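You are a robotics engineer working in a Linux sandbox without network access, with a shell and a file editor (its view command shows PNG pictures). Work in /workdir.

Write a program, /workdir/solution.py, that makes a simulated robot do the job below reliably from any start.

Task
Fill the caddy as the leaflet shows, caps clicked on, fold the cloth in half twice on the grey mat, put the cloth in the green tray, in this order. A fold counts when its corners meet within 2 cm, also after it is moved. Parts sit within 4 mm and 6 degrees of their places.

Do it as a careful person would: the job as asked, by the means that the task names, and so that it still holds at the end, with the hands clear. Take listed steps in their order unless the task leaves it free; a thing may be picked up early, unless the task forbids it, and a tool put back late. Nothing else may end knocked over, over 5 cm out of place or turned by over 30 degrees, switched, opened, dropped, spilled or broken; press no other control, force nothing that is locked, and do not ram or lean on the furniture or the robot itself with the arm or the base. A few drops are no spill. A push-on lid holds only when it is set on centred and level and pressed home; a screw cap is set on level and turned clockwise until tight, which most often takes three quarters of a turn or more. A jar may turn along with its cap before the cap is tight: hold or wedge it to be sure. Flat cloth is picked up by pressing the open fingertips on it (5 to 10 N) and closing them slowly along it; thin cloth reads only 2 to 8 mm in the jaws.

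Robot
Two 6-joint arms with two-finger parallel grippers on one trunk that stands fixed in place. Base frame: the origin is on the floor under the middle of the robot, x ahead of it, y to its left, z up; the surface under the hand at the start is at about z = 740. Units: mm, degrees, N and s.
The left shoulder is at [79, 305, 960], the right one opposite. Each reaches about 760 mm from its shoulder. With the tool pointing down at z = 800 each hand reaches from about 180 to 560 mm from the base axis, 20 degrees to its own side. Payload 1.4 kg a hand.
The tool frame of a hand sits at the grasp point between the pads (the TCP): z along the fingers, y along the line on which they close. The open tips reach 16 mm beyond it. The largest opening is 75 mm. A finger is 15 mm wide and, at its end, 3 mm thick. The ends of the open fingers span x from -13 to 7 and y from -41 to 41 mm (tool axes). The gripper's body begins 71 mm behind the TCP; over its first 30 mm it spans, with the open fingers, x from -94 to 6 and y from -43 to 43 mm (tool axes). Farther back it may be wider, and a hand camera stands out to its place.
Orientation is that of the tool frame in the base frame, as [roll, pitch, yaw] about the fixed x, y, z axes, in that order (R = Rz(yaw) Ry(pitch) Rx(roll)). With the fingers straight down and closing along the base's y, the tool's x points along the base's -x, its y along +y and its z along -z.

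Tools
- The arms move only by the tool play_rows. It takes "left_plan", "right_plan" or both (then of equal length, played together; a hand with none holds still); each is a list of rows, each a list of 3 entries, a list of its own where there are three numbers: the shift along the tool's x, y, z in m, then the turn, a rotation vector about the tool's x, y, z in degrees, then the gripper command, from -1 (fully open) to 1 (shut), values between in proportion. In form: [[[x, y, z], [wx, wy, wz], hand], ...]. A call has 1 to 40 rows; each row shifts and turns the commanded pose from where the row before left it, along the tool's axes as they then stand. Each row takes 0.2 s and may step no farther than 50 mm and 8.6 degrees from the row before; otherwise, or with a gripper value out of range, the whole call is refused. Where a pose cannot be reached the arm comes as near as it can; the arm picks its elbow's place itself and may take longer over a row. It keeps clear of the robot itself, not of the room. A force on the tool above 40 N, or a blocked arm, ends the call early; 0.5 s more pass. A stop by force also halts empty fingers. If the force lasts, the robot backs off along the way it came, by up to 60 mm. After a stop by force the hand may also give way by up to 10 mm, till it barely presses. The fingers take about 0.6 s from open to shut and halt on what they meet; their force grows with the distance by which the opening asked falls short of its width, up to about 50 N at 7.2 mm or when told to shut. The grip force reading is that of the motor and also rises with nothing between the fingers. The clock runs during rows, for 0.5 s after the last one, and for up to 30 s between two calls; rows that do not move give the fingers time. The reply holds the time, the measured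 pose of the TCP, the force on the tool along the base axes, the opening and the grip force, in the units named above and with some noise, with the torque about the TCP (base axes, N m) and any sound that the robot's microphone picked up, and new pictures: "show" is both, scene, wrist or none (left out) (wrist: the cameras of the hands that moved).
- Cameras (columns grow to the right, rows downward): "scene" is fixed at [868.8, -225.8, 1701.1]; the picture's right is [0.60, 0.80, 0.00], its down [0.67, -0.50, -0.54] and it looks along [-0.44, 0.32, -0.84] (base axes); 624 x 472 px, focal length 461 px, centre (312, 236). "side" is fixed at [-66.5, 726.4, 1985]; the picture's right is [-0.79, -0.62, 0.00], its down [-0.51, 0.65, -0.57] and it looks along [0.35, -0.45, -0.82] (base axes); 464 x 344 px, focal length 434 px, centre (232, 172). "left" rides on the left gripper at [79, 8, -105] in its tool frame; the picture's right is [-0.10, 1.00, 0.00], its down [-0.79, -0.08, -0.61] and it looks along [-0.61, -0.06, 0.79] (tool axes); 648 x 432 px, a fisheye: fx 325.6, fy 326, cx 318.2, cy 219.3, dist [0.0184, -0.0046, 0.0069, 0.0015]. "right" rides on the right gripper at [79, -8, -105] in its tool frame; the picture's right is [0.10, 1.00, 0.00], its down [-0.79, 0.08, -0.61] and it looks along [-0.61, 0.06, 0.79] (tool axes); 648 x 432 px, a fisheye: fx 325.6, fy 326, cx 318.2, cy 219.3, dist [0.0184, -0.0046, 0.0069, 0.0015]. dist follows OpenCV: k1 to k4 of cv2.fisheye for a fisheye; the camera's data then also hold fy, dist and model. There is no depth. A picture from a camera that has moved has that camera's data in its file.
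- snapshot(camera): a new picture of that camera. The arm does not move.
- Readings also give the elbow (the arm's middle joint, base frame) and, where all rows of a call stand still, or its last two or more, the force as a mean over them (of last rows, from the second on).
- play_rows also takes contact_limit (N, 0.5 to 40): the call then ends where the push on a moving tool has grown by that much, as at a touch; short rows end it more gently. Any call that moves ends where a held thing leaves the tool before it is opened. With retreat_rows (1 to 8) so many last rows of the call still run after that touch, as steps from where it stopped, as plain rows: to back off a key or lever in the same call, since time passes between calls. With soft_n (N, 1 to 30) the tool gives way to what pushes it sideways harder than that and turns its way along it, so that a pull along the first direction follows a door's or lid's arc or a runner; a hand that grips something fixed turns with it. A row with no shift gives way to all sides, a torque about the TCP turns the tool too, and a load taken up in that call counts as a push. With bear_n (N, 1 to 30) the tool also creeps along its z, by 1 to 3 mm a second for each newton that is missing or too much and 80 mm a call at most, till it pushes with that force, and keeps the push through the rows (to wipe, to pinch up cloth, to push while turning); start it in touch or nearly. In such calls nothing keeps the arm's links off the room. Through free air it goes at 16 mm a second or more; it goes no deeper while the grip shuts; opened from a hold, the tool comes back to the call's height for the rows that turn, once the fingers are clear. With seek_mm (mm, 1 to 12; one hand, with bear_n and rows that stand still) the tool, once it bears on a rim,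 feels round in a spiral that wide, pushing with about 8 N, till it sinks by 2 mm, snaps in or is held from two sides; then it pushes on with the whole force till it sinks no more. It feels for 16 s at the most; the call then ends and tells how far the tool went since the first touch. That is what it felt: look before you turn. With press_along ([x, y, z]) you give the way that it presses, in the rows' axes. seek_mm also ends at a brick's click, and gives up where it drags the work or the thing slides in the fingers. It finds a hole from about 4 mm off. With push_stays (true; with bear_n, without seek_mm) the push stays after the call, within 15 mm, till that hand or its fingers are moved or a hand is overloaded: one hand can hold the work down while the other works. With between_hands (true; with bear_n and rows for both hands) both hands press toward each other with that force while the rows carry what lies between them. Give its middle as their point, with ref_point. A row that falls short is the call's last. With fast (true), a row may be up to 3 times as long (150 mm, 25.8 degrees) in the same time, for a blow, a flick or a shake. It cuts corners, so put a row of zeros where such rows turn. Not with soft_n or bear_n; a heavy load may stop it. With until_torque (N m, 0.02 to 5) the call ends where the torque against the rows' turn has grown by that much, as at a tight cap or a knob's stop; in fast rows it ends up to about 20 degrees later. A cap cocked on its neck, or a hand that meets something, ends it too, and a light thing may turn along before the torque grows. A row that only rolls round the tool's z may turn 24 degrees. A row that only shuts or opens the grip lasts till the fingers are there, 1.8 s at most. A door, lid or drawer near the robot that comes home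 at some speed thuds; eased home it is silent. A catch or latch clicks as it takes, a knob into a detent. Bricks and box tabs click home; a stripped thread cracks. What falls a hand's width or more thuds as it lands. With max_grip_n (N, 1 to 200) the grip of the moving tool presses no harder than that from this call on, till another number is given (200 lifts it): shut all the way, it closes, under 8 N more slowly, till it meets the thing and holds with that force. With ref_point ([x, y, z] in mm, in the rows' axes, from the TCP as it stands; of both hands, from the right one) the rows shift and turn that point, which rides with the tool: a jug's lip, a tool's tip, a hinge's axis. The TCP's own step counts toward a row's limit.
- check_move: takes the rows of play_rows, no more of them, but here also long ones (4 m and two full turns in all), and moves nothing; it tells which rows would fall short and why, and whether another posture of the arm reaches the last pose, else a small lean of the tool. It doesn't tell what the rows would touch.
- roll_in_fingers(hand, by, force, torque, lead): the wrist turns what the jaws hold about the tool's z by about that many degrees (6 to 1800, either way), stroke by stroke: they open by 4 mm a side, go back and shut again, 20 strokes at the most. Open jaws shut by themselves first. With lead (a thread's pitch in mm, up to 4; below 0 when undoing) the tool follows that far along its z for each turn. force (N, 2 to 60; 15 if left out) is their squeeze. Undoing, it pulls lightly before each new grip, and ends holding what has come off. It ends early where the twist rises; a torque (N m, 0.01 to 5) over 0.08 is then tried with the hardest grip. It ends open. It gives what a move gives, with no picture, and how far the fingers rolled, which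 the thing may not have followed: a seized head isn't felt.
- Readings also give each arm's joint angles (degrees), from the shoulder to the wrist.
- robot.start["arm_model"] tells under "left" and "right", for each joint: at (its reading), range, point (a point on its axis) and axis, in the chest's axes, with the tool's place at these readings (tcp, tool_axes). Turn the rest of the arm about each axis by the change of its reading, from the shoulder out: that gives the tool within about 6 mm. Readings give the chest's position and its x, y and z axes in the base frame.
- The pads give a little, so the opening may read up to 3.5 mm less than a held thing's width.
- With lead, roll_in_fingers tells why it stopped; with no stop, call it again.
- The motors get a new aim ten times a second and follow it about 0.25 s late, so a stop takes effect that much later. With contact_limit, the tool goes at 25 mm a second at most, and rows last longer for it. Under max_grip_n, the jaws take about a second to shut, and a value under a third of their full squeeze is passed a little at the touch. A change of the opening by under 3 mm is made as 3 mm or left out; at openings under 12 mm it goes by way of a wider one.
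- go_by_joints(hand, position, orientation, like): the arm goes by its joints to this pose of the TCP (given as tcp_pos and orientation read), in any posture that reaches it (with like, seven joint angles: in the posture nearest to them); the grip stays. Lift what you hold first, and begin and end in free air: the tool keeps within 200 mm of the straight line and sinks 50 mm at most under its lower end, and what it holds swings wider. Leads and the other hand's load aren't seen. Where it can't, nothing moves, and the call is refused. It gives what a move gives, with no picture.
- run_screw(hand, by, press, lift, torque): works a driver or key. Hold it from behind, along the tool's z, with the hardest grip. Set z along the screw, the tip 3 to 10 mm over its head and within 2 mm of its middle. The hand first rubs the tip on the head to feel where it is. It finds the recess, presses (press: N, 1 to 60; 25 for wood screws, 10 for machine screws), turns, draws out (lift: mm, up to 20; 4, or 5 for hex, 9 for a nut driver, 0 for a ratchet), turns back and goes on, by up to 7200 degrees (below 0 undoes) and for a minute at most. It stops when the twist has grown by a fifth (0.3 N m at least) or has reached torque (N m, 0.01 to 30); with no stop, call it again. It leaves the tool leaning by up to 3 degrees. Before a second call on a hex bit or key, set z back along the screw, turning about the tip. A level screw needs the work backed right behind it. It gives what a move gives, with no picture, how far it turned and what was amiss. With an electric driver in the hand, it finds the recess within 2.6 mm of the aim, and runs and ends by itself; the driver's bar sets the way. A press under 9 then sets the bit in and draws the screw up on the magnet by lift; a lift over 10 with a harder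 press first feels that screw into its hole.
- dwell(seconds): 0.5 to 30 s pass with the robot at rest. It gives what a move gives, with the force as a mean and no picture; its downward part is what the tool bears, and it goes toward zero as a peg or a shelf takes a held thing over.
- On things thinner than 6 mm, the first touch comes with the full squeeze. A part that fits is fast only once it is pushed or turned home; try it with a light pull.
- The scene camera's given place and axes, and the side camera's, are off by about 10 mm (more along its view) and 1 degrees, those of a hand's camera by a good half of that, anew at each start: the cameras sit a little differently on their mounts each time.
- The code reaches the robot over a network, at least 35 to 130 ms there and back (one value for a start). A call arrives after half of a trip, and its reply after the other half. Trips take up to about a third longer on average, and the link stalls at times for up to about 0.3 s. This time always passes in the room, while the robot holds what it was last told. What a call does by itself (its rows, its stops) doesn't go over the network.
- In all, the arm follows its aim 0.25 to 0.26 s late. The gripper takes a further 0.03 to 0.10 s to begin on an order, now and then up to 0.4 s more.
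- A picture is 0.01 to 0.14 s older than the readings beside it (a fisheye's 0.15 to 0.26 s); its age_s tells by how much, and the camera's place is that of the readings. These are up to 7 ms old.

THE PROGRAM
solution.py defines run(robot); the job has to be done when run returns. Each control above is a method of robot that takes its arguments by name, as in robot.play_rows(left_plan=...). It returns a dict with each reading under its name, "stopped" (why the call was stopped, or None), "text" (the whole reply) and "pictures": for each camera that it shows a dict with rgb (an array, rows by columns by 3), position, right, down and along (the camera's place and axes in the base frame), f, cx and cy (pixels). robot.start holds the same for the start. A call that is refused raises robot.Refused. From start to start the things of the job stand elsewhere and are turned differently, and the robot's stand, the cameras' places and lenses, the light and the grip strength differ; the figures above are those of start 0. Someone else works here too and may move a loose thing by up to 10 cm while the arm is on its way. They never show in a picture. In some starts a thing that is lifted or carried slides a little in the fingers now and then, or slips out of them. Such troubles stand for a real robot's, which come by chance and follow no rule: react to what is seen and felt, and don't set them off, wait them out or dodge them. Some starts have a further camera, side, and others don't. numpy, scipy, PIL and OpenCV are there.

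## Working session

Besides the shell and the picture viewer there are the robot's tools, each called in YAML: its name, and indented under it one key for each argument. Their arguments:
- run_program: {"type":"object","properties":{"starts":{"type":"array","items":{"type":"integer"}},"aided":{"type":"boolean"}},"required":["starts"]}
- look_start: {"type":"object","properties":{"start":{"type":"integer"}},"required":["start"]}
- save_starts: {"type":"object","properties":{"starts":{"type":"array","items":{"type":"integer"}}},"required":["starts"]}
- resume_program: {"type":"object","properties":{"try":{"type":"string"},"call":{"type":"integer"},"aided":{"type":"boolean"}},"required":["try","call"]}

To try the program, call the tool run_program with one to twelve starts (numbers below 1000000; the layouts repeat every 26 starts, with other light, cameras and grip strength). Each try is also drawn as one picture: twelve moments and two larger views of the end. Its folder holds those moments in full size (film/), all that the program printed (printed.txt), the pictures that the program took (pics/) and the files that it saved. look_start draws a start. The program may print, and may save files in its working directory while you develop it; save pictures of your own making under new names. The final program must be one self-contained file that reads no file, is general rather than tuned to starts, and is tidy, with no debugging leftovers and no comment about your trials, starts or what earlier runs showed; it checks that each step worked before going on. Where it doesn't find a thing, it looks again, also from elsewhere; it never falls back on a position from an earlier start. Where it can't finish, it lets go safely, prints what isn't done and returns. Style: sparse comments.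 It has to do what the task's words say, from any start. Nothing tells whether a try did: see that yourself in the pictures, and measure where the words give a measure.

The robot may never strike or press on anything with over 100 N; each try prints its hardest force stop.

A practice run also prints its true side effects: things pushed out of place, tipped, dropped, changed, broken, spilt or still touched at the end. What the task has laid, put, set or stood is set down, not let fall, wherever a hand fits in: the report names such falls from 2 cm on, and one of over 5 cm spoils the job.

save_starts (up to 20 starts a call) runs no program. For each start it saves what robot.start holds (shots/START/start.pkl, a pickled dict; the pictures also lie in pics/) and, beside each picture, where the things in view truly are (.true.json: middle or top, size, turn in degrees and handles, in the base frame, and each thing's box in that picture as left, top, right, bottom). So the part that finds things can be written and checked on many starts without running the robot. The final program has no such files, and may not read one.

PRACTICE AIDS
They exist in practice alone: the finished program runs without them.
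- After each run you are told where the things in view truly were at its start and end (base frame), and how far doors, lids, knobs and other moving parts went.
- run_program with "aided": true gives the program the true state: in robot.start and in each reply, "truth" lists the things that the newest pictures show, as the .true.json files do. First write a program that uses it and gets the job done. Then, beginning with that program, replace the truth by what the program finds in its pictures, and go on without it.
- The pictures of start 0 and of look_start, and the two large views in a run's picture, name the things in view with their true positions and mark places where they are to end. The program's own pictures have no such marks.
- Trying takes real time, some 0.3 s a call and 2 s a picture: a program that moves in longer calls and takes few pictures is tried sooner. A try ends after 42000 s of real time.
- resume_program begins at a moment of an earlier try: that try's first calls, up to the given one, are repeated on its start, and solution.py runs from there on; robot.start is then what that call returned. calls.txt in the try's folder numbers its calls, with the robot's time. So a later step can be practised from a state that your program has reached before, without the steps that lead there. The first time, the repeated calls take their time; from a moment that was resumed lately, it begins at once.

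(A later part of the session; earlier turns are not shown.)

```bash
cd /workdir && cp -r src tmp/src217 && cat > tmp/e.py <<'EOF'
from ed import *
block('src/k_caddy.py', "    def seating(self, thing):", "    def clearing_ahead", '''    def seating(self, thing):
        holds, sequence = HOLDS[thing.shape], self.sequence()
        with self.foreseen(sequence[:sequence.index(thing)]):
            return min((self.leaves(self.left, thing, self.seat(thing), holds).cost.min(1) + holds.cost).min(), HOPELESS)

    def stands(self, home, shifts):
        """Free places for the caddy, each with a cost for how far it is from home."""
        solids = self.fixtures[1:] + self.scenery([self.caddy])
        for shift, yaw in product(shifts, (0, -20, 20)):
            pose = home.shifted(shift) * flat(0, 0, 0, yaw)
            balls = carry_balls(pose, CADDY.balls)
            offsets = carry_balls(self.mat.inv(), balls)[:, :2] - balls[:, 3:]
            if gap(solids, balls) > 6 and offsets[:, 1].min() > MAT_HALF - 15 and offsets[:, 0].min() > -230:
                yield pose, norm(shift) / 8 + abs(yaw) / 5

    def better_stands(self, home):
        """Better places for the empty caddy, as close to its own as will do, if it bars a thing or a seat; otherwise None."""
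        sequence, stand, better = self.sequence(), self.caddy.pose, []
        tests = [(self.taking, thing) for thing in sequence if thing.pose] + [(self.seating, thing) for thing in sequence[::4] + [self.bottle]]
        tests = [(test, thing) for test, thing in tests if test(thing) > 38]
        present = sum(test(thing) for test, thing in tests)
        for reach, step in (0, 360), (30, 60), (46, 30), (70, 30), (100, 30):
            if not tests or reach > 30 and min([present] + [cost for _, cost in better]) < HOPELESS:
                break
            for self.caddy.pose, cost in self.stands(home, [reach * heading(way) for way in range(0, 360, step)]):
                cost += sum(test(thing) for test, thing in tests)
                better += [(self.caddy.pose, cost)] * bool(cost < present - 10)
        self.caddy.pose = stand
        log('stand', [thing.name for _, thing in tests], round(present), np.array([cost for _, cost in better]))  # dev
        return Seat(None, [pose for pose, _ in better], 0, np.array([cost for _, cost in better])) if better else None

''')
EOF
PYTHONPATH=. python3 tmp/e.py && ./var.sh none "[dict(n='a',steps=['survey','fill'])]" dbg full
cat > t196.py <<'EOF'
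from t193 import *
part=int(sys.argv[1])
for L,d in sorted(latest().items())[part::2]:
    b=load(glob.glob(d+'/ck_*_survey_*')[0]); s=b.sequence()
    balls=carry_balls(b.caddy.pose,CADDY.balls); o=carry_balls(b.mat.inv(),balls)
    print(L,[round(b.seating(t)) for t in s[::4]+[b.bottle]],'xmin',round((o[:,0]-o[:,3]).min()),'xmax',round((o[:,0]+o[:,3]).max()),'ymax',round((o[:,1]+o[:,3]).max()),flush=True)
EOF
(python3 t196.py 0 > tmp/o0 2>&1 & python3 t196.py 1 > tmp/o1 2>&1; wait); cat tmp/o0 tmp/o1 | sort -n; python3 t194.py 2>&1 | tail -20
```

```text
0 [4, 5, 15, 19] xmin 28 xmax 200 ymax 376
1 [6, 7, 14, 4] xmin 7 xmax 204 ymax 395
2 [4, 5, 100, 13] xmin 54 xmax 219 ymax 401
3 [4, 5, 12, 4] xmin -26 xmax 173 ymax 319
4 [4, 5, 15, 5] xmin 22 xmax 212 ymax 402
5 [4, 5, 11, 4] xmin 31 xmax 162 ymax 367
6 [4, 5, 100, 6] xmin 55 xmax 167 ymax 419
7 [4, 5, 11, 4] xmin 15 xmax 217 ymax 386
8 [4, 5, 11, 4] xmin -33 xmax 83 ymax 417
9 [4, 5, 17, 18] xmin 15 xmax 181 ymax 430
10 [4, 5, 13, 4] xmin 0 xmax 191 ymax 314
11 [4, 5, 11, 4] xmin 1 xmax 109 ymax 400
12 [4, 5, 11, 4] xmin -61 xmax 135 ymax 330
13 [4, 5, 11, 4] xmin 1 xmax 109 ymax 400
14 [4, 5, 11, 4] xmin -21 xmax 96 ymax 449
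15 [4, 5, 14, 15] xmin 2 xmax 197 ymax 364
16 [4, 5, 11, 4] xmin -28 xmax 81 ymax 410
17 [4, 5, 11, 4] xmin 0 xmax 123 ymax 390
18 [4, 5, 16, 6] xmin 11 xmax 203 ymax 318
19 [4, 5, 14, 4] xmin 8 xmax 212 ymax 423
20 [4, 5, 11, 4] xmin -16 xmax 105 ymax 409
21 [4, 5, 12, 4] xmin 22 xmax 221 ymax 410
22 [4, 5, 11, 4] xmin 1 xmax 109 ymax 400
23 [4, 5, 11, 4] xmin 0 xmax 112 ymax 385
24 [4, 5, 11, 4] xmin -10 xmax 130 ymax 417
25 [4, 5, 11, 4] xmin -10 xmax 105 ymax 388
[('green marker', 5), ('red marker', 5), ('blue marker', 6), ('black marker', 5), ('green cap', 100), ('red cap', 7), ('blue cap', 6), ('black cap', 6), ('eraser', 4), ('bottle', 4)] 3.624338624338624
(array([[-23. , -39.8,   0. ],
       [  0. , -46. ,   0. ],
       [  0. , -46. ,   0. ],
       [ 23. , -39.8,   0. ]]), array([33.9, 36.9, 33.9, 33.9])) 38.12350511550903
```

```bash
cd /workdir; grep -n "fixtures" src/*.py | cut -c1-220 | head
```

```text
src/g_motion.py:20:        self.fixtures, self.things = [], []
src/g_motion.py:32:        return self.fixtures + [solid.at(arm.base) for solid in ROBOT] + self.scenery(skip)
src/h_survey.py:39:        self.fixtures = [box(170, 2000, -2000, 2000, 0, 875)]
src/h_survey.py:47:        self.fixtures += [box(765, 2000, -2000, 2000, 0, 2000), box(-2000, 2000, middle[1] + 710, 2000, 0, 2000)]
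src/h_survey.py:101:        self.fixtures = [box(-2000, 2000, -2000, 2000, 0, TABLE), box(-2000, 2000, 760, 2000, -800, 1300).at(self.mat)] + self.leaflets
src/h_survey.py:109:                self.fixtures += [box(start, end, -24, 24, 0, 10).at(level) for start, end in RACK_BARS]
src/i_plan.py:145:        room = gap(self.fixtures[1:] + self.scenery([thing]), balls, 40.)
src/k_caddy.py:11:        poses, fixtures = [thing.pose for thing in things], self.fixtures
src/k_caddy.py:12:        self.fixtures = fixtures + [solid for thing in things for solid in thing.solids()]
src/k_caddy.py:18:            self.fixtures = fixtures
```

```bash
cd /workdir && cat > tmp/e.py <<'EOF'
from ed import *
sub('src/k_caddy.py', """            offsets = carry_balls(self.mat.inv(), balls)[:, :2] - balls[:, 3:]
            if gap(solids, balls) > 6 and offsets[:, 1].min() > MAT_HALF - 15 and offsets[:, 0].min() > -230:
""", """            x, y, _, radius = carry_balls(self.mat.inv(), balls).T
            if gap(solids, balls) > 6 and (y - radius).min() > MAT_HALF - 15 and y.max() < 520 and x.min() > -200:
""")
EOF
PYTHONPATH=. python3 tmp/e.py && ./var.sh none "[dict(n='a',steps=['survey','fill'])]" dbg full
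cat > t197.py <<'EOF'
from t193 import *
part=int(sys.argv[1])
C=[c for k in (0,1) for c in pickle.load(open('mcc%d.pkl'%k,'rb')) if max(c[4].values())>=100][part::2]
for L,f,p,R,c in C:
    b=load(f); b.caddy.pose=home=Pose(p,R); t=time.time(); out=[L,p[:2].round(),[k for k,v in c.items() if v>=100]]
    for rnd in range(2):
        s=b.better_stands(home)
        if not s: out.append('none'); break
        cost,st=b.choose(b.caddy,b.takes(b.caddy),s)
        if not st: out.append('no take'); break
        o=b.leaves(st.arm,b.caddy,s,Holds(stack([st.hold]),[41],[0])); k=o.cost.argmin(); b.caddy.pose=s.poses()[k]
        out.append(((b.caddy.pose.p-p)[:2].round(),round(s.costs[k]),round(cost)))
    q=b.sequence()
    out.append({n:round(v) for n,v in [(x.name,b.taking(x)) for x in q]+[('seat '+x.name,b.seating(x)) for x in q[::4]+[b.bottle]] if v>38})
    print(*out,round(time.time()-t),flush=True)
EOF
(timeout 560 python3 t197.py 0 > tmp/o0 2>&1 & timeout 560 python3 t197.py 1 > tmp/o1 2>&1; wait); cat tmp/o0 tmp/o1 | grep -v "^stand\|^ " | cut -c1-220
```

```text
2 [660. 285.] ['seat eraser'] (array([-30.,   0.]), 25, 33) none {} 21
2 [647. 386.] ['seat eraser'] (array([-15., -26.]), 29, 41) none {} 22
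4 [656. 386.] ['seat eraser'] (array([0., 0.]), 19, 26) none {} 23
6 [573. 304.] ['seat eraser'] (array([-40.,  23.]), 29, 39) none {} 30
6 [527. 271.] ['seat eraser'] (array([-15.,  26.]), 24, 32) none {} 25
12 [651. 376.] ['green cap'] (array([ 15., -26.]), 27, 34) none {} 36
14 [513. 249.] ['eraser'] (array([-30.,   0.]), 19, 28) none {} 39
1 [724. 118.] ['seat black marker', 'seat black cap'] (array([-30.,   0.]), 30, 46) none {} 31
1 [722. 165.] ['seat black marker', 'seat black cap'] (array([-30.,   0.]), 22, 33) none {} 27
9 [583. 274.] ['seat eraser'] (array([-30.,   0.]), 21, 29) none {} 22
9 [586. 273.] ['seat eraser'] (array([-30.,   0.]), 21, 29) none {} 21
2 [659. 310.] ['seat eraser'] (array([-30.,   0.]), 26, 36) none {} 21
4 [645. 398.] ['seat eraser'] (array([0., 0.]), 19, 26) none {} 21
6 [574. 319.] ['seat eraser'] (array([-15.,  26.]), 33, 44) none {} 24
6 [573. 334.] ['seat eraser'] (array([-15.,  26.]), 29, 39) none {} 25
12 [608. 398.] ['green cap'] (array([  0., -46.]), 28, 35) none {} 50
12 [611. 364.] ['green cap'] (array([-15., -26.]), 23, 30) none {} 41
18 [724. 238.] ['seat bottle'] (array([-15.,  26.]), 13, 20) none {} 18
1 [727. 125.] ['seat black marker', 'seat black cap'] (array([-30.,   0.]), 32, 48) none {} 30
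1 [730.  65.] ['seat black marker', 'seat black cap'] (array([-23.,  40.]), 35, 54) none {} 31
9 [585. 267.] ['seat eraser'] (array([-30.,   0.]), 21, 29) none {} 21
```

```bash
cd /workdir
python3 build.py final && python3 -c "import solution" && wc solution.py && grep -c "#" solution.py; diff <(cat dev/final217.txt) solution.py | head -70; cp solution.py dev/final219.txt
```

```text
  2587  17303 136388 solution.py
0
1784,1785c1784,1785
<         with self.foreseen(self.markers + self.caps):
<             holds = HOLDS[thing.shape]
---
>         holds, sequence = HOLDS[thing.shape], self.sequence()
>         with self.foreseen(sequence[:sequence.index(thing)]):
1787a1788,1797
>     def stands(self, home, shifts):
>         """Free places for the caddy, each with a cost for how far it is from home."""
>         solids = self.fixtures[1:] + self.scenery([self.caddy])
>         for shift, yaw in product(shifts, (0, -20, 20)):
>             pose = home.shifted(shift) * flat(0, 0, 0, yaw)
>             balls = carry_balls(pose, CADDY.balls)
>             x, y, _, radius = carry_balls(self.mat.inv(), balls).T
>             if gap(solids, balls) > 6 and (y - radius).min() > MAT_HALF - 15 and y.max() < 520 and x.min() > -200:
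>                 yield pose, norm(shift) / 8 + abs(yaw) / 5
> 
1789,1790c1799,1801
<         """Better places for the empty caddy, close to its own, if it bars a thing or a seat; otherwise None."""
<         tests = [(self.taking, thing) for thing in self.sequence() if thing.pose] + [(self.seating, self.eraser)]
---
>         """Better places for the empty caddy, as close to its own as will do, if it bars a thing or a seat; otherwise None."""
>         sequence, stand, better = self.sequence(), self.caddy.pose, []
>         tests = [(self.taking, thing) for thing in sequence if thing.pose] + [(self.seating, thing) for thing in sequence[::4] + [self.bottle]]
1792,1800c1803,1808
<         if not tests:
<             return None
<         solids, stand = self.fixtures[1:] + self.scenery([self.caddy]), self.caddy.pose
<         present, better = sum(test(thing) for test, thing in tests), []
<         for shift, yaw in product([0 * UP] + [30 * heading(way) for way in range(0, 360, 60)], (0, -20, 20)):
<             self.caddy.pose = home.shifted(shift) * flat(0, 0, 0, yaw)
<             balls = carry_balls(self.caddy.pose, CADDY.balls)
<             if gap(solids, balls) > 6 and (carry_balls(self.mat.inv(), balls)[:, 1] - balls[:, 3]).min() > MAT_HALF - 15:
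<                 cost = norm(shift) / 8 + abs(yaw) / 5 + sum(test(thing) for test, thing in tests)
---
>         present = sum(test(thing) for test, thing in tests)
>         for reach, step in (0, 360), (30, 60), (46, 30), (70, 30), (100, 30):
>             if not tests or reach > 30 and min([present] + [cost for _, cost in better]) < HOPELESS:
>                 break
>             for self.caddy.pose, cost in self.stands(home, [reach * heading(way) for way in range(0, 360, step)]):
>                 cost += sum(test(thing) for test, thing in tests)
```

run_program:
  starts: [411,412,413,414,415,416,417,418,419,420]

```text
start 411: the program ran to its end; ended at 1290 s after 636 calls; force stops 0; side effects: none; picture: runs/219_start411/film.png
truly, at the start (base frame, mm): marker caddy middle [605.0, 261.0, 763.0], turned -141.0 degrees; black marker middle [373.0, 347.0, 755.0], turned -90.0 degrees; blue marker middle [373.0, 435.0, 755.0], turned -90.0 degrees; red marker middle [373.0, 305.0, 755.0], turned -90.0 degrees; green marker middle [373.0, 391.0, 755.0], turned -90.0 degrees; board eraser middle [635.0, 418.0, 755.0], turned -29.0 degrees; board spray bottle middle [365.0, 224.0, 798.0], turned 97.0 degrees; black marker cap middle [474.0, 282.0, 750.0], turned 130.0 degrees; blue marker cap middle [299.0, 168.0, 750.0], turned -164.0 degrees; red marker cap middle [459.0, 169.0, 750.0], turned 7.0 degrees; green marker cap middle [377.0, 165.0, 750.0], turned 116.0 degrees; cloth middle [524.0, -80.0, 744.0], its own corners [[355.0, 56.0, 743.0], [386.0, -248.0, 743.0], [692.0, -211.0, 741.0], [663.0, 76.0, 743.0]], 99% lying open; grey mat top [484.0, -55.0, 742.0], turned -90.0 degrees; tray top [708.0, -372.0, 744.0],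 turned -86.0 degrees
truly, at the end (base frame, mm): marker caddy middle [605.0, 261.0, 763.0], turned -141.0 degrees; black marker middle [676.0, 280.0, 810.0], turned -125.0 degrees; blue marker middle [641.0, 252.0, 810.0], turned -133.0 degrees; red marker middle [608.0, 223.0, 810.0], turned -145.0 degrees; green marker middle [573.0, 196.0, 810.0], turned -56.0 degrees; board eraser middle [612.0, 295.0, 761.0], turned 39.0 degrees; board spray bottle middle [543.0, 238.0, 804.0], turned 17.0 degrees; black marker cap middle [676.0, 280.0, 864.0], turned 120.0 degrees; blue marker cap middle [641.0, 252.0, 864.0], turned 122.0 degrees; red marker cap middle [608.0, 223.0, 864.0], turned 121.0 degrees; green marker cap middle [573.0, 196.0, 864.0], turned -110.0 degrees; cloth middle [696.0, -384.0, 748.0], its own corners [[771.0, -449.0, 752.0], [777.0, -452.0, 746.0], [778.0, -448.0, 745.0], [772.0, -444.0, 752.0]], 27% lying open; grey mat top [484.0, -55.0, 742.0], turned -90.0 degrees; tray top [686.0, -372.0, 744.0], turned -87.0 degrees
Done

start 412: the program ran to its end; ended at 1223 s after 590 calls; force stops 0; side effects: none; picture: runs/219_start412/film.png
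truly, at the start (base frame, mm): marker caddy middle [589.0, 200.0, 763.0], turned -90.0 degrees; black marker middle [423.0, 297.0, 755.0], turned -90.0 degrees; blue marker middle [423.0, 385.0, 755.0], turned -90.0 degrees; red marker middle [423.0, 255.0, 755.0], turned -90.0 degrees; green marker middle [423.0, 341.0, 755.0], turned -90.0 degrees; board eraser middle [595.0, 369.0, 755.0], turned -155.0 degrees; board spray bottle middle [480.0, 180.0, 798.0], turned -35.0 degrees; black marker cap middle [350.0, 95.0, 750.0], turned 29.0 degrees; blue marker cap middle [322.0, 309.0, 750.0], turned 0.0 degrees; red marker cap middle [674.0, 239.0, 750.0], turned 13.0 degrees; green marker cap middle [475.0, 123.0, 750.0], turned -176.0 degrees; cloth middle [582.0, -85.0, 744.0], its own corners [[408.0, 44.0, 743.0], [451.0, -259.0, 743.0], [755.0, -209.0, 741.0], [715.0, 77.0, 743.0]], 99% lying open; grey mat top [534.0, -105.0, 742.0], turned -90.0 degrees; tray top [609.0, -443.0, 744.0], turned -91.0 degrees
truly, at the end (base frame, mm): marker caddy middle [589.0, 200.0, 763.0], turned -90.0 degrees; black marker middle [618.0, 265.0, 810.0], turned -68.0 degrees; blue marker middle [618.0, 222.0, 810.0], turned -102.0 degrees; red marker middle [618.0, 178.0, 810.0], turned -117.0 degrees; green marker middle [619.0, 134.0, 810.0], turned -61.0 degrees; board eraser middle [568.0, 228.0, 761.0], turned 89.0 degrees; board spray bottle middle [570.0, 138.0, 804.0], turned -2.0 degrees; black marker cap middle [618.0, 265.0, 864.0], turned 169.0 degrees; blue marker cap middle [618.0, 222.0, 864.0], turned 85.0 degrees; red marker cap middle [618.0, 178.0, 864.0], turned 151.0 degrees; green marker cap middle [619.0, 134.0, 864.0], turned -120.0 degrees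; cloth middle [603.0, -454.0, 747.0], its own corners [[669.0, -537.0, 748.0], [673.0, -531.0, 748.0], [672.0, -529.0, 745.0], [672.0, -516.0, 749.0]], 27% lying open; grey mat top [534.0, -105.0, 742.0], turned -90.0 degrees; tray top [599.0, -444.0, 744.0], turned -92.0 degrees
Done

start 413: the program ran to its end; ended at 1282 s after 642 calls; force stops 0; side effects: none; picture: runs/219_start413/film.png
truly, at the start (base frame, mm): marker caddy middle [540.0, 184.0, 763.0], turned -91.0 degrees; black marker middle [373.0, 297.0, 755.0], turned -90.0 degrees; blue marker middle [373.0, 385.0, 755.0], turned -90.0 degrees; red marker middle [373.0, 255.0, 755.0], turned -90.0 degrees; green marker middle [373.0, 341.0, 755.0], turned -90.0 degrees; board eraser middle [633.0, 368.0, 755.0], turned -149.0 degrees; board spray bottle middle [518.0, 320.0, 798.0], turned -155.0 degrees; black marker cap middle [306.0, 106.0, 750.0], turned 169.0 degrees; blue marker cap middle [408.0, 153.0, 750.0], turned 133.0 degrees; red marker cap middle [688.0, 108.0, 750.0], turned 177.0 degrees; green marker cap middle [425.0, 99.0, 750.0], turned -174.0 degrees; cloth middle [439.0, -120.0, 744.0], its own corners [[269.0, 13.0, 741.0], [304.0, -290.0, 743.0], [609.0, -248.0, 743.0], [576.0, 38.0, 743.0]], 99% lying open; grey mat top [484.0, -105.0, 742.0], turned -90.0 degrees; tray top [595.0, -416.0, 744.0], turned -98.0 degrees
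truly, at the end (base frame, mm): marker caddy middle [540.0, 184.0, 763.0], turned -91.0 degrees; black marker middle [572.0, 248.0, 810.0], turned -86.0 degrees; blue marker middle [570.0, 204.0, 810.0], turned -62.0 degrees; red marker middle [570.0, 160.0, 810.0], turned -85.0 degrees; green marker middle [568.0, 117.0, 810.0], turned -31.0 degrees; board eraser middle [521.0, 210.0, 761.0], turned 89.0 degrees; board spray bottle middle [519.0, 124.0, 804.0], turned 148.0 degrees; black marker cap middle [572.0, 248.0, 864.0], turned 178.0 degrees; blue marker cap middle [570.0, 204.0, 864.0], turned -124.0 degrees; red marker cap middle [570.0, 160.0, 864.0], turned 121.0 degrees; green marker cap middle [568.0, 117.0, 864.0], turned -131.0 degrees; cloth middle [531.0, -395.0, 759.0], its own corners [[625.0, -524.0, 763.0], [529.0, -292.0, 743.0], [508.0, -297.0, 743.0], [625.0, -517.0, 757.0]], 34% lying open; grey mat top [484.0, -105.0, 742.0], turned -90.0 degrees; tray top [579.0, -426.0, 744.0], turned -104.0 degrees
Stopped, as the cloth does not lie in the tray. Not done: putting the cloth into the tray

start 414: the program ran to its end; ended at 1160 s after 612 calls; force stops 0; side effects: none; picture: runs/219_start414/film.png
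truly, at the start (base frame, mm): marker caddy middle [494.0, 211.0, 763.0], turned -103.0 degrees; black marker middle [323.0, 297.0, 755.0], turned -90.0 degrees; blue marker middle [323.0, 385.0, 755.0], turned -90.0 degrees; red marker middle [323.0, 255.0, 755.0], turned -90.0 degrees; green marker middle [323.0, 341.0, 755.0], turned -90.0 degrees; board eraser middle [544.0, 371.0, 755.0], turned -23.0 degrees; board spray bottle middle [612.0, 156.0, 798.0], turned 4.0 degrees; black marker cap middle [314.0, 115.0, 750.0], turned 28.0 degrees; blue marker cap middle [235.0, 128.0, 750.0], turned -21.0 degrees; red marker cap middle [294.0, 151.0, 750.0], turned -113.0 degrees; green marker cap middle [276.0, 432.0, 750.0], turned -65.0 degrees; cloth middle [481.0, -129.0, 744.0], its own corners [[315.0, 10.0, 743.0], [340.0, -294.0, 743.0], [647.0, -263.0, 741.0], [623.0, 24.0, 743.0]], 99% lying open; grey mat top [434.0, -105.0, 742.0], turned -90.0 degrees; tray top [644.0, -424.0, 744.0], turned -105.0 degrees
truly, at the end (base frame, mm): marker caddy middle [494.0, 211.0, 763.0], turned -103.0 degrees; black marker middle [538.0, 269.0, 810.0], turned -129.0 degrees; blue marker middle [529.0, 226.0, 810.0], turned -59.0 degrees; red marker middle [519.0, 183.0, 810.0], turned -70.0 degrees; green marker middle [508.0, 140.0, 810.0], turned -58.0 degrees; board eraser middle [480.0, 244.0, 761.0], turned 77.0 degrees; board spray bottle middle [462.0, 158.0, 804.0], turned -114.0 degrees; black marker cap middle [538.0, 269.0, 864.0], turned 124.0 degrees; blue marker cap middle [529.0, 226.0, 864.0], turned 148.0 degrees; red marker cap middle [519.0, 183.0, 864.0], turned -180.0 degrees; green marker cap middle [508.0, 140.0, 864.0], turned -139.0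 degrees; cloth middle [621.0, -443.0, 748.0], its own corners [[677.0, -528.0, 754.0], [677.0, -528.0, 752.0], [676.0, -526.0, 746.0], [680.0, -519.0, 750.0]], 27% lying open; grey mat top [434.0, -105.0, 742.0], turned -90.0 degrees; tray top [622.0, -427.0, 744.0], turned -106.0 degrees
Done

start 415: the program ran to its end; ended at 1289 s after 642 calls; force stops 0; side effects: none; picture: runs/219_start415/film.png
truly, at the start (base frame, mm): marker caddy middle [531.0, 236.0, 763.0], turned -93.0 degrees; black marker middle [373.0, 347.0, 755.0], turned -90.0 degrees; blue marker middle [373.0, 435.0, 755.0], turned -90.0 degrees; red marker middle [373.0, 305.0, 755.0], turned -90.0 degrees; green marker middle [373.0, 391.0, 755.0], turned -90.0 degrees; board eraser middle [633.0, 394.0, 755.0], turned -176.0 degrees; board spray bottle middle [641.0, 237.0, 798.0], turned -132.0 degrees; black marker cap middle [423.0, 211.0, 750.0], turned -44.0 degrees; blue marker cap middle [662.0, 304.0, 750.0], turned 117.0 degrees; red marker cap middle [472.0, 390.0, 750.0], turned 93.0 degrees; green marker cap middle [269.0, 402.0, 750.0], turned 58.0 degrees; cloth middle [486.0, -24.0, 744.0], its own corners [[313.0, 106.0, 743.0], [355.0, -197.0, 743.0], [659.0, -149.0, 743.0], [619.0, 137.0, 743.0]], 99% lying open; grey mat top [484.0, -55.0, 742.0], turned -90.0 degrees; tray top [612.0, -365.0, 744.0], turned -86.0 degrees
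truly, at the end (base frame, mm): marker caddy middle [531.0, 236.0, 763.0], turned -93.0 degrees; black marker middle [565.0, 300.0, 810.0], turned -127.0 degrees; blue marker middle [562.0, 256.0, 810.0], turned -67.0 degrees; red marker middle [561.0, 213.0, 810.0], turned -150.0 degrees; green marker middle [559.0, 168.0, 810.0], turned -56.0 degrees; board eraser middle [512.0, 265.0, 761.0], turned 87.0 degrees; board spray bottle middle [508.0, 176.0, 804.0], turned -166.0 degrees; black marker cap middle [565.0, 300.0, 864.0], turned 127.0 degrees; blue marker cap middle [562.0, 256.0, 864.0], turned -171.0 degrees; red marker cap middle [561.0, 213.0, 864.0], turned 166.0 degrees; green marker cap middle [559.0, 168.0, 864.0], turned -152.0 degrees; cloth middle [528.0, -369.0, 758.0], its own corners [[657.0, -458.0, 754.0], [527.0, -261.0, 745.0], [506.0, -235.0, 743.0], [652.0, -442.0, 750.0]], 36% lying open; grey mat top [484.0, -55.0, 742.0], turned -90.0 degrees; tray top [584.0, -376.0, 744.0], turned -93.0 degrees
Stopped, as the tray was not found. Not done: putting the cloth into the tray

start 416: the program ran to its end; ended at 1455 s after 770 calls; force stops 0; side effects: none; picture: runs/219_start416/film.png
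truly, at the start (base frame, mm): marker caddy middle [598.0, 318.0, 764.0], turned 62.0 degrees; black marker middle [373.0, 447.0, 755.0], turned -90.0 degrees; blue marker middle [373.0, 535.0, 755.0], turned -90.0 degrees; red marker middle [373.0, 405.0, 755.0], turned -90.0 degrees; green marker middle [373.0, 491.0, 755.0], turned -90.0 degrees; board eraser middle [590.0, 507.0, 755.0], turned 161.0 degrees; board spray bottle middle [312.0, 299.0, 798.0], turned 27.0 degrees; black marker cap middle [473.0, 379.0, 750.0], turned 96.0 degrees; blue marker cap middle [448.0, 322.0, 750.0], turned 25.0 degrees; red marker cap middle [458.0, 271.0, 750.0], turned -10.0 degrees; green marker cap middle [359.0, 366.0, 750.0], turned -173.0 degrees; cloth middle [445.0, 37.0, 744.0], its own corners [[273.0, 169.0, 741.0], [312.0, -134.0, 743.0], [617.0, -90.0, 743.0], [580.0, 196.0, 743.0]], 99% lying open; grey mat top [484.0, 45.0, 742.0], turned -90.0 degrees; tray top [589.0, -276.0, 744.0], turned -92.0 degrees
truly, at the end (base frame, mm): marker caddy middle [598.0, 318.0, 764.0], turned 62.0 degrees; black marker middle [540.0, 275.0, 812.0], turned -43.0 degrees; blue marker middle [561.0, 315.0, 811.0], turned -51.0 degrees; red marker middle [583.0, 353.0, 811.0], turned -133.0 degrees; green marker middle [604.0, 391.0, 810.0], turned -128.0 degrees; board eraser middle [604.0, 283.0, 763.0], turned -118.0 degrees; board spray bottle middle [643.0, 362.0, 805.0], turned 153.0 degrees; black marker cap middle [540.0, 276.0, 866.0], turned 134.0 degrees; blue marker cap middle [561.0, 315.0, 865.0], turned 155.0 degrees; red marker cap middle [583.0, 353.0, 865.0], turned 88.0 degrees; green marker cap middle [604.0, 391.0, 865.0], turned 121.0 degrees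; cloth middle [584.0, -293.0, 748.0], its own corners [[653.0, -367.0, 750.0], [653.0, -368.0, 748.0], [652.0, -367.0, 745.0], [653.0, -367.0, 753.0]], 26% lying open; grey mat top [484.0, 45.0, 742.0], turned -90.0 degrees; tray top [572.0, -281.0, 744.0], turned -94.0 degrees
Done

start 417: the program ran to its end; ended at 1391 s after 705 calls; force stops 0; side effects: none; picture: runs/219_start417/film.png
truly, at the start (base frame, mm): marker caddy middle [689.0, 77.0, 763.0], turned -174.0 degrees; black marker middle [473.0, 147.0, 755.0], turned -90.0 degrees; blue marker middle [473.0, 235.0, 755.0], turned -90.0 degrees; red marker middle [473.0, 105.0, 755.0], turned -90.0 degrees; green marker middle [473.0, 191.0, 755.0], turned -90.0 degrees; board eraser middle [657.0, 225.0, 755.0], turned -103.0 degrees; board spray bottle middle [375.0, -120.0, 798.0], turned -109.0 degrees; black marker cap middle [454.0, 25.0, 750.0], turned 161.0 degrees; blue marker cap middle [392.0, -14.0, 750.0], turned -91.0 degrees; red marker cap middle [631.0, -65.0, 752.0], turned -139.0 degrees; green marker cap middle [362.0, 231.0, 750.0], turned 118.0 degrees; cloth middle [613.0, -254.0, 744.0], its own corners [[433.0, -133.0, 743.0], [491.0, -433.0, 743.0], [792.0, -370.0, 741.0], [738.0, -86.0, 743.0]], 99% lying open; grey mat top [584.0, -255.0, 742.0], turned -90.0 degrees; tray top [654.0, -588.0, 744.0], turned -84.0 degrees
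truly, at the end (base frame, mm): marker caddy middle [689.0, 77.0, 763.0], turned -174.0 degrees; black marker middle [759.0, 54.0, 810.0], turned -129.0 degrees; blue marker middle [715.0, 50.0, 810.0], turned -116.0 degrees; red marker middle [671.0, 45.0, 810.0], turned -68.0 degrees; green marker middle [628.0, 40.0, 810.0], turned -70.0 degrees; board eraser middle [714.0, 101.0, 761.0], turned -175.0 degrees; board spray bottle middle [625.0, 90.0, 804.0], turned -56.0 degrees; black marker cap middle [759.0, 54.0, 864.0], turned 117.0 degrees; blue marker cap middle [715.0, 50.0, 864.0], turned 136.0 degrees; red marker cap middle [671.0, 45.0, 864.0], turned 167.0 degrees; green marker cap middle [628.0, 40.0, 864.0], turned 126.0 degrees; cloth middle [645.0, -606.0, 752.0], its own corners [[701.0, -689.0, 759.0], [700.0, -691.0, 748.0], [710.0, -688.0, 747.0], [704.0, -684.0, 757.0]], 25% lying open; grey mat top [584.0, -255.0, 742.0], turned -90.0 degrees; tray top [639.0, -590.0, 744.0], turned -93.0 degrees
Done

start 418: the program ran to its end; ended at 2145 s after 1115 calls; force stops 0; side effects: none; picture: runs/219_start418/film.png
truly, at the start (base frame, mm): marker caddy middle [621.0, 293.0, 763.0], turned 115.0 degrees; black marker middle [373.0, 397.0, 755.0], turned -90.0 degrees; blue marker middle [373.0, 485.0, 755.0], turned -90.0 degrees; red marker middle [373.0, 355.0, 755.0], turned -90.0 degrees; green marker middle [373.0, 441.0, 755.0], turned -90.0 degrees; board eraser middle [516.0, 470.0, 755.0], turned 110.0 degrees; board spray bottle middle [448.0, 219.0, 798.0], turned 57.0 degrees; black marker cap middle [411.0, 278.0, 750.0], turned 159.0 degrees; blue marker cap middle [315.0, 304.0, 750.0],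 turned 10.0 degrees; red marker cap middle [389.0, 217.0, 750.0], turned 65.0 degrees; green marker cap middle [287.0, 60.0, 751.0], turned -91.0 degrees; cloth middle [471.0, -35.0, 744.0], its own corners [[303.0, 101.0, 743.0], [333.0, -202.0, 743.0], [639.0, -167.0, 743.0], [611.0, 120.0, 743.0]], 99% lying open; grey mat top [484.0, -5.0, 742.0], turned -90.0 degrees; tray top [602.0, -321.0, 744.0], turned -103.0 degrees
truly, at the end (base frame, mm): marker caddy middle [628.0, 345.0, 763.0], turned 135.0 degrees; black marker middle [654.0, 277.0, 810.0], turned -91.0 degrees; blue marker middle [622.0, 309.0, 810.0], turned -51.0 degrees; red marker middle [591.0, 340.0, 810.0], turned -35.0 degrees; green marker middle [560.0, 373.0, 810.0], turned -37.0 degrees; board eraser middle [662.0, 341.0, 761.0], turned -45.0 degrees; board spray bottle middle [598.0, 403.0, 804.0], turned -24.0 degrees; black marker cap middle [654.0, 277.0, 864.0], turned -125.0 degrees; blue marker cap middle [622.0, 309.0, 864.0], turned -147.0 degrees; red marker cap middle [591.0, 340.0, 864.0], turned -126.0 degrees; green marker cap middle [560.0, 373.0, 864.0], turned -178.0 degrees; cloth middle [601.0, -333.0, 755.0], its own corners [[649.0, -417.0, 753.0], [655.0, -416.0, 754.0], [652.0, -410.0, 745.0], [651.0, -413.0, 754.0]], 23% lying open; grey mat top [484.0, -5.0, 742.0], turned -90.0 degrees; tray top [591.0, -315.0, 744.0], turned -101.0 degrees
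Done

start 419: the program ran to its end; ended at 1294 s after 614 calls; force stops 0; side effects: none; picture: runs/219_start419/film.png
truly, at the start (base frame, mm): marker caddy middle [557.0, 248.0, 763.0], turned -171.0 degrees; black marker middle [373.0, 397.0, 755.0], turned -90.0 degrees; blue marker middle [373.0, 485.0, 755.0], turned -90.0 degrees; red marker middle [373.0, 355.0, 755.0], turned -90.0 degrees; green marker middle [373.0, 441.0, 755.0], turned -90.0 degrees; board eraser middle [669.0, 444.0, 755.0], turned 115.0 degrees; board spray bottle middle [512.0, 400.0, 798.0], turned -144.0 degrees; black marker cap middle [531.0, 483.0, 750.0], turned 92.0 degrees; blue marker cap middle [363.0, 272.0, 750.0], turned -70.0 degrees; red marker cap middle [464.0, 522.0, 750.0], turned -166.0 degrees; green marker cap middle [273.0, 469.0, 750.0], turned 80.0 degrees; cloth middle [473.0, -29.0, 744.0], its own corners [[293.0, 92.0, 743.0], [351.0, -208.0, 743.0], [652.0, -145.0, 743.0], [598.0, 139.0, 743.0]], 99% lying open; grey mat top [484.0, -5.0, 742.0], turned -90.0 degrees; tray top [680.0, -327.0, 744.0], turned -90.0 degrees
truly, at the end (base frame, mm): marker caddy middle [557.0, 248.0, 763.0], turned -171.0 degrees; black marker middle [627.0, 229.0, 810.0], turned -13.0 degrees; blue marker middle [584.0, 222.0, 810.0], turned -136.0 degrees; red marker middle [540.0, 215.0, 810.0], turned -90.0 degrees; green marker middle [497.0, 209.0, 810.0], turned -29.0 degrees; board eraser middle [582.0, 273.0, 761.0], turned -172.0 degrees; board spray bottle middle [495.0, 258.0, 804.0], turned 113.0 degrees; black marker cap middle [627.0, 229.0, 864.0], turned 145.0 degrees; blue marker cap middle [584.0, 222.0, 864.0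], turned 130.0 degrees; red marker cap middle [540.0, 215.0, 864.0], turned 99.0 degrees; green marker cap middle [497.0, 209.0, 864.0], turned -153.0 degrees; cloth middle [675.0, -343.0, 754.0], its own corners [[743.0, -410.0, 755.0], [750.0, -416.0, 747.0], [745.0, -411.0, 745.0], [744.0, -404.0, 754.0]], 24% lying open; grey mat top [484.0, -5.0, 742.0], turned -90.0 degrees; tray top [666.0, -335.0, 744.0], turned -90.0 degrees
Done

start 420: the program ran to its end; ended at 1621 s after 844 calls; force stops 0; side effects: none; picture: runs/219_start420/film.png
truly, at the start (base frame, mm): marker caddy middle [601.0, 348.0, 763.0], turned 131.0 degrees; black marker middle [373.0, 447.0, 755.0], turned -90.0 degrees; blue marker middle [373.0, 535.0, 755.0], turned -90.0 degrees; red marker middle [373.0, 405.0, 755.0], turned -90.0 degrees; green marker middle [373.0, 491.0, 755.0], turned -90.0 degrees; board eraser middle [580.0, 525.0, 755.0], turned 60.0 degrees; board spray bottle middle [388.0, 284.0, 798.0], turned -156.0 degrees; black marker cap middle [320.0, 331.0, 750.0], turned -85.0 degrees; blue marker cap middle [431.0, 357.0, 750.0], turned -128.0 degrees; red marker cap middle [476.0, 251.0, 751.0], turned 85.0 degrees; green marker cap middle [487.0, 554.0, 750.0], turned 136.0 degrees; cloth middle [511.0, 55.0, 744.0], its own corners [[341.0, 189.0, 743.0], [376.0, -115.0, 743.0], [681.0, -74.0, 743.0], [648.0, 213.0, 743.0]], 99% lying open; grey mat top [484.0, 45.0, 742.0], turned -90.0 degrees; tray top [662.0, -274.0, 744.0], turned -88.0 degrees
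truly, at the end (base frame, mm): marker caddy middle [602.0, 348.0, 763.0], turned 131.0 degrees; black marker middle [623.0, 278.0, 810.0], turned -54.0 degrees; blue marker middle [594.0, 313.0, 810.0], turned -40.0 degrees; red marker middle [565.0, 345.0, 810.0], turned -133.0 degrees; green marker middle [535.0, 378.0, 810.0], turned -124.0 degrees; board eraser middle [634.0, 341.0, 761.0], turned -49.0 degrees; board spray bottle middle [575.0, 408.0, 804.0], turned 95.0 degrees; black marker cap middle [623.0, 278.0, 864.0], turned 156.0 degrees; blue marker cap middle [594.0, 313.0, 864.0], turned -119.0 degrees; red marker cap middle [565.0, 345.0, 864.0], turned -117.0 degrees; green marker cap middle [535.0, 378.0, 864.0], turned 148.0 degrees; cloth middle [646.0, -272.0, 758.0], its own corners [[723.0, -372.0, 749.0], [739.0, -346.0, 745.0], [560.0, -164.0, 742.0], [730.0, -352.0, 753.0]], 33% lying open; grey mat top [484.0, 45.0, 742.0], turned -90.0 degrees; tray top [646.0, -279.0, 744.0], turned -89.0 degrees
Done
```

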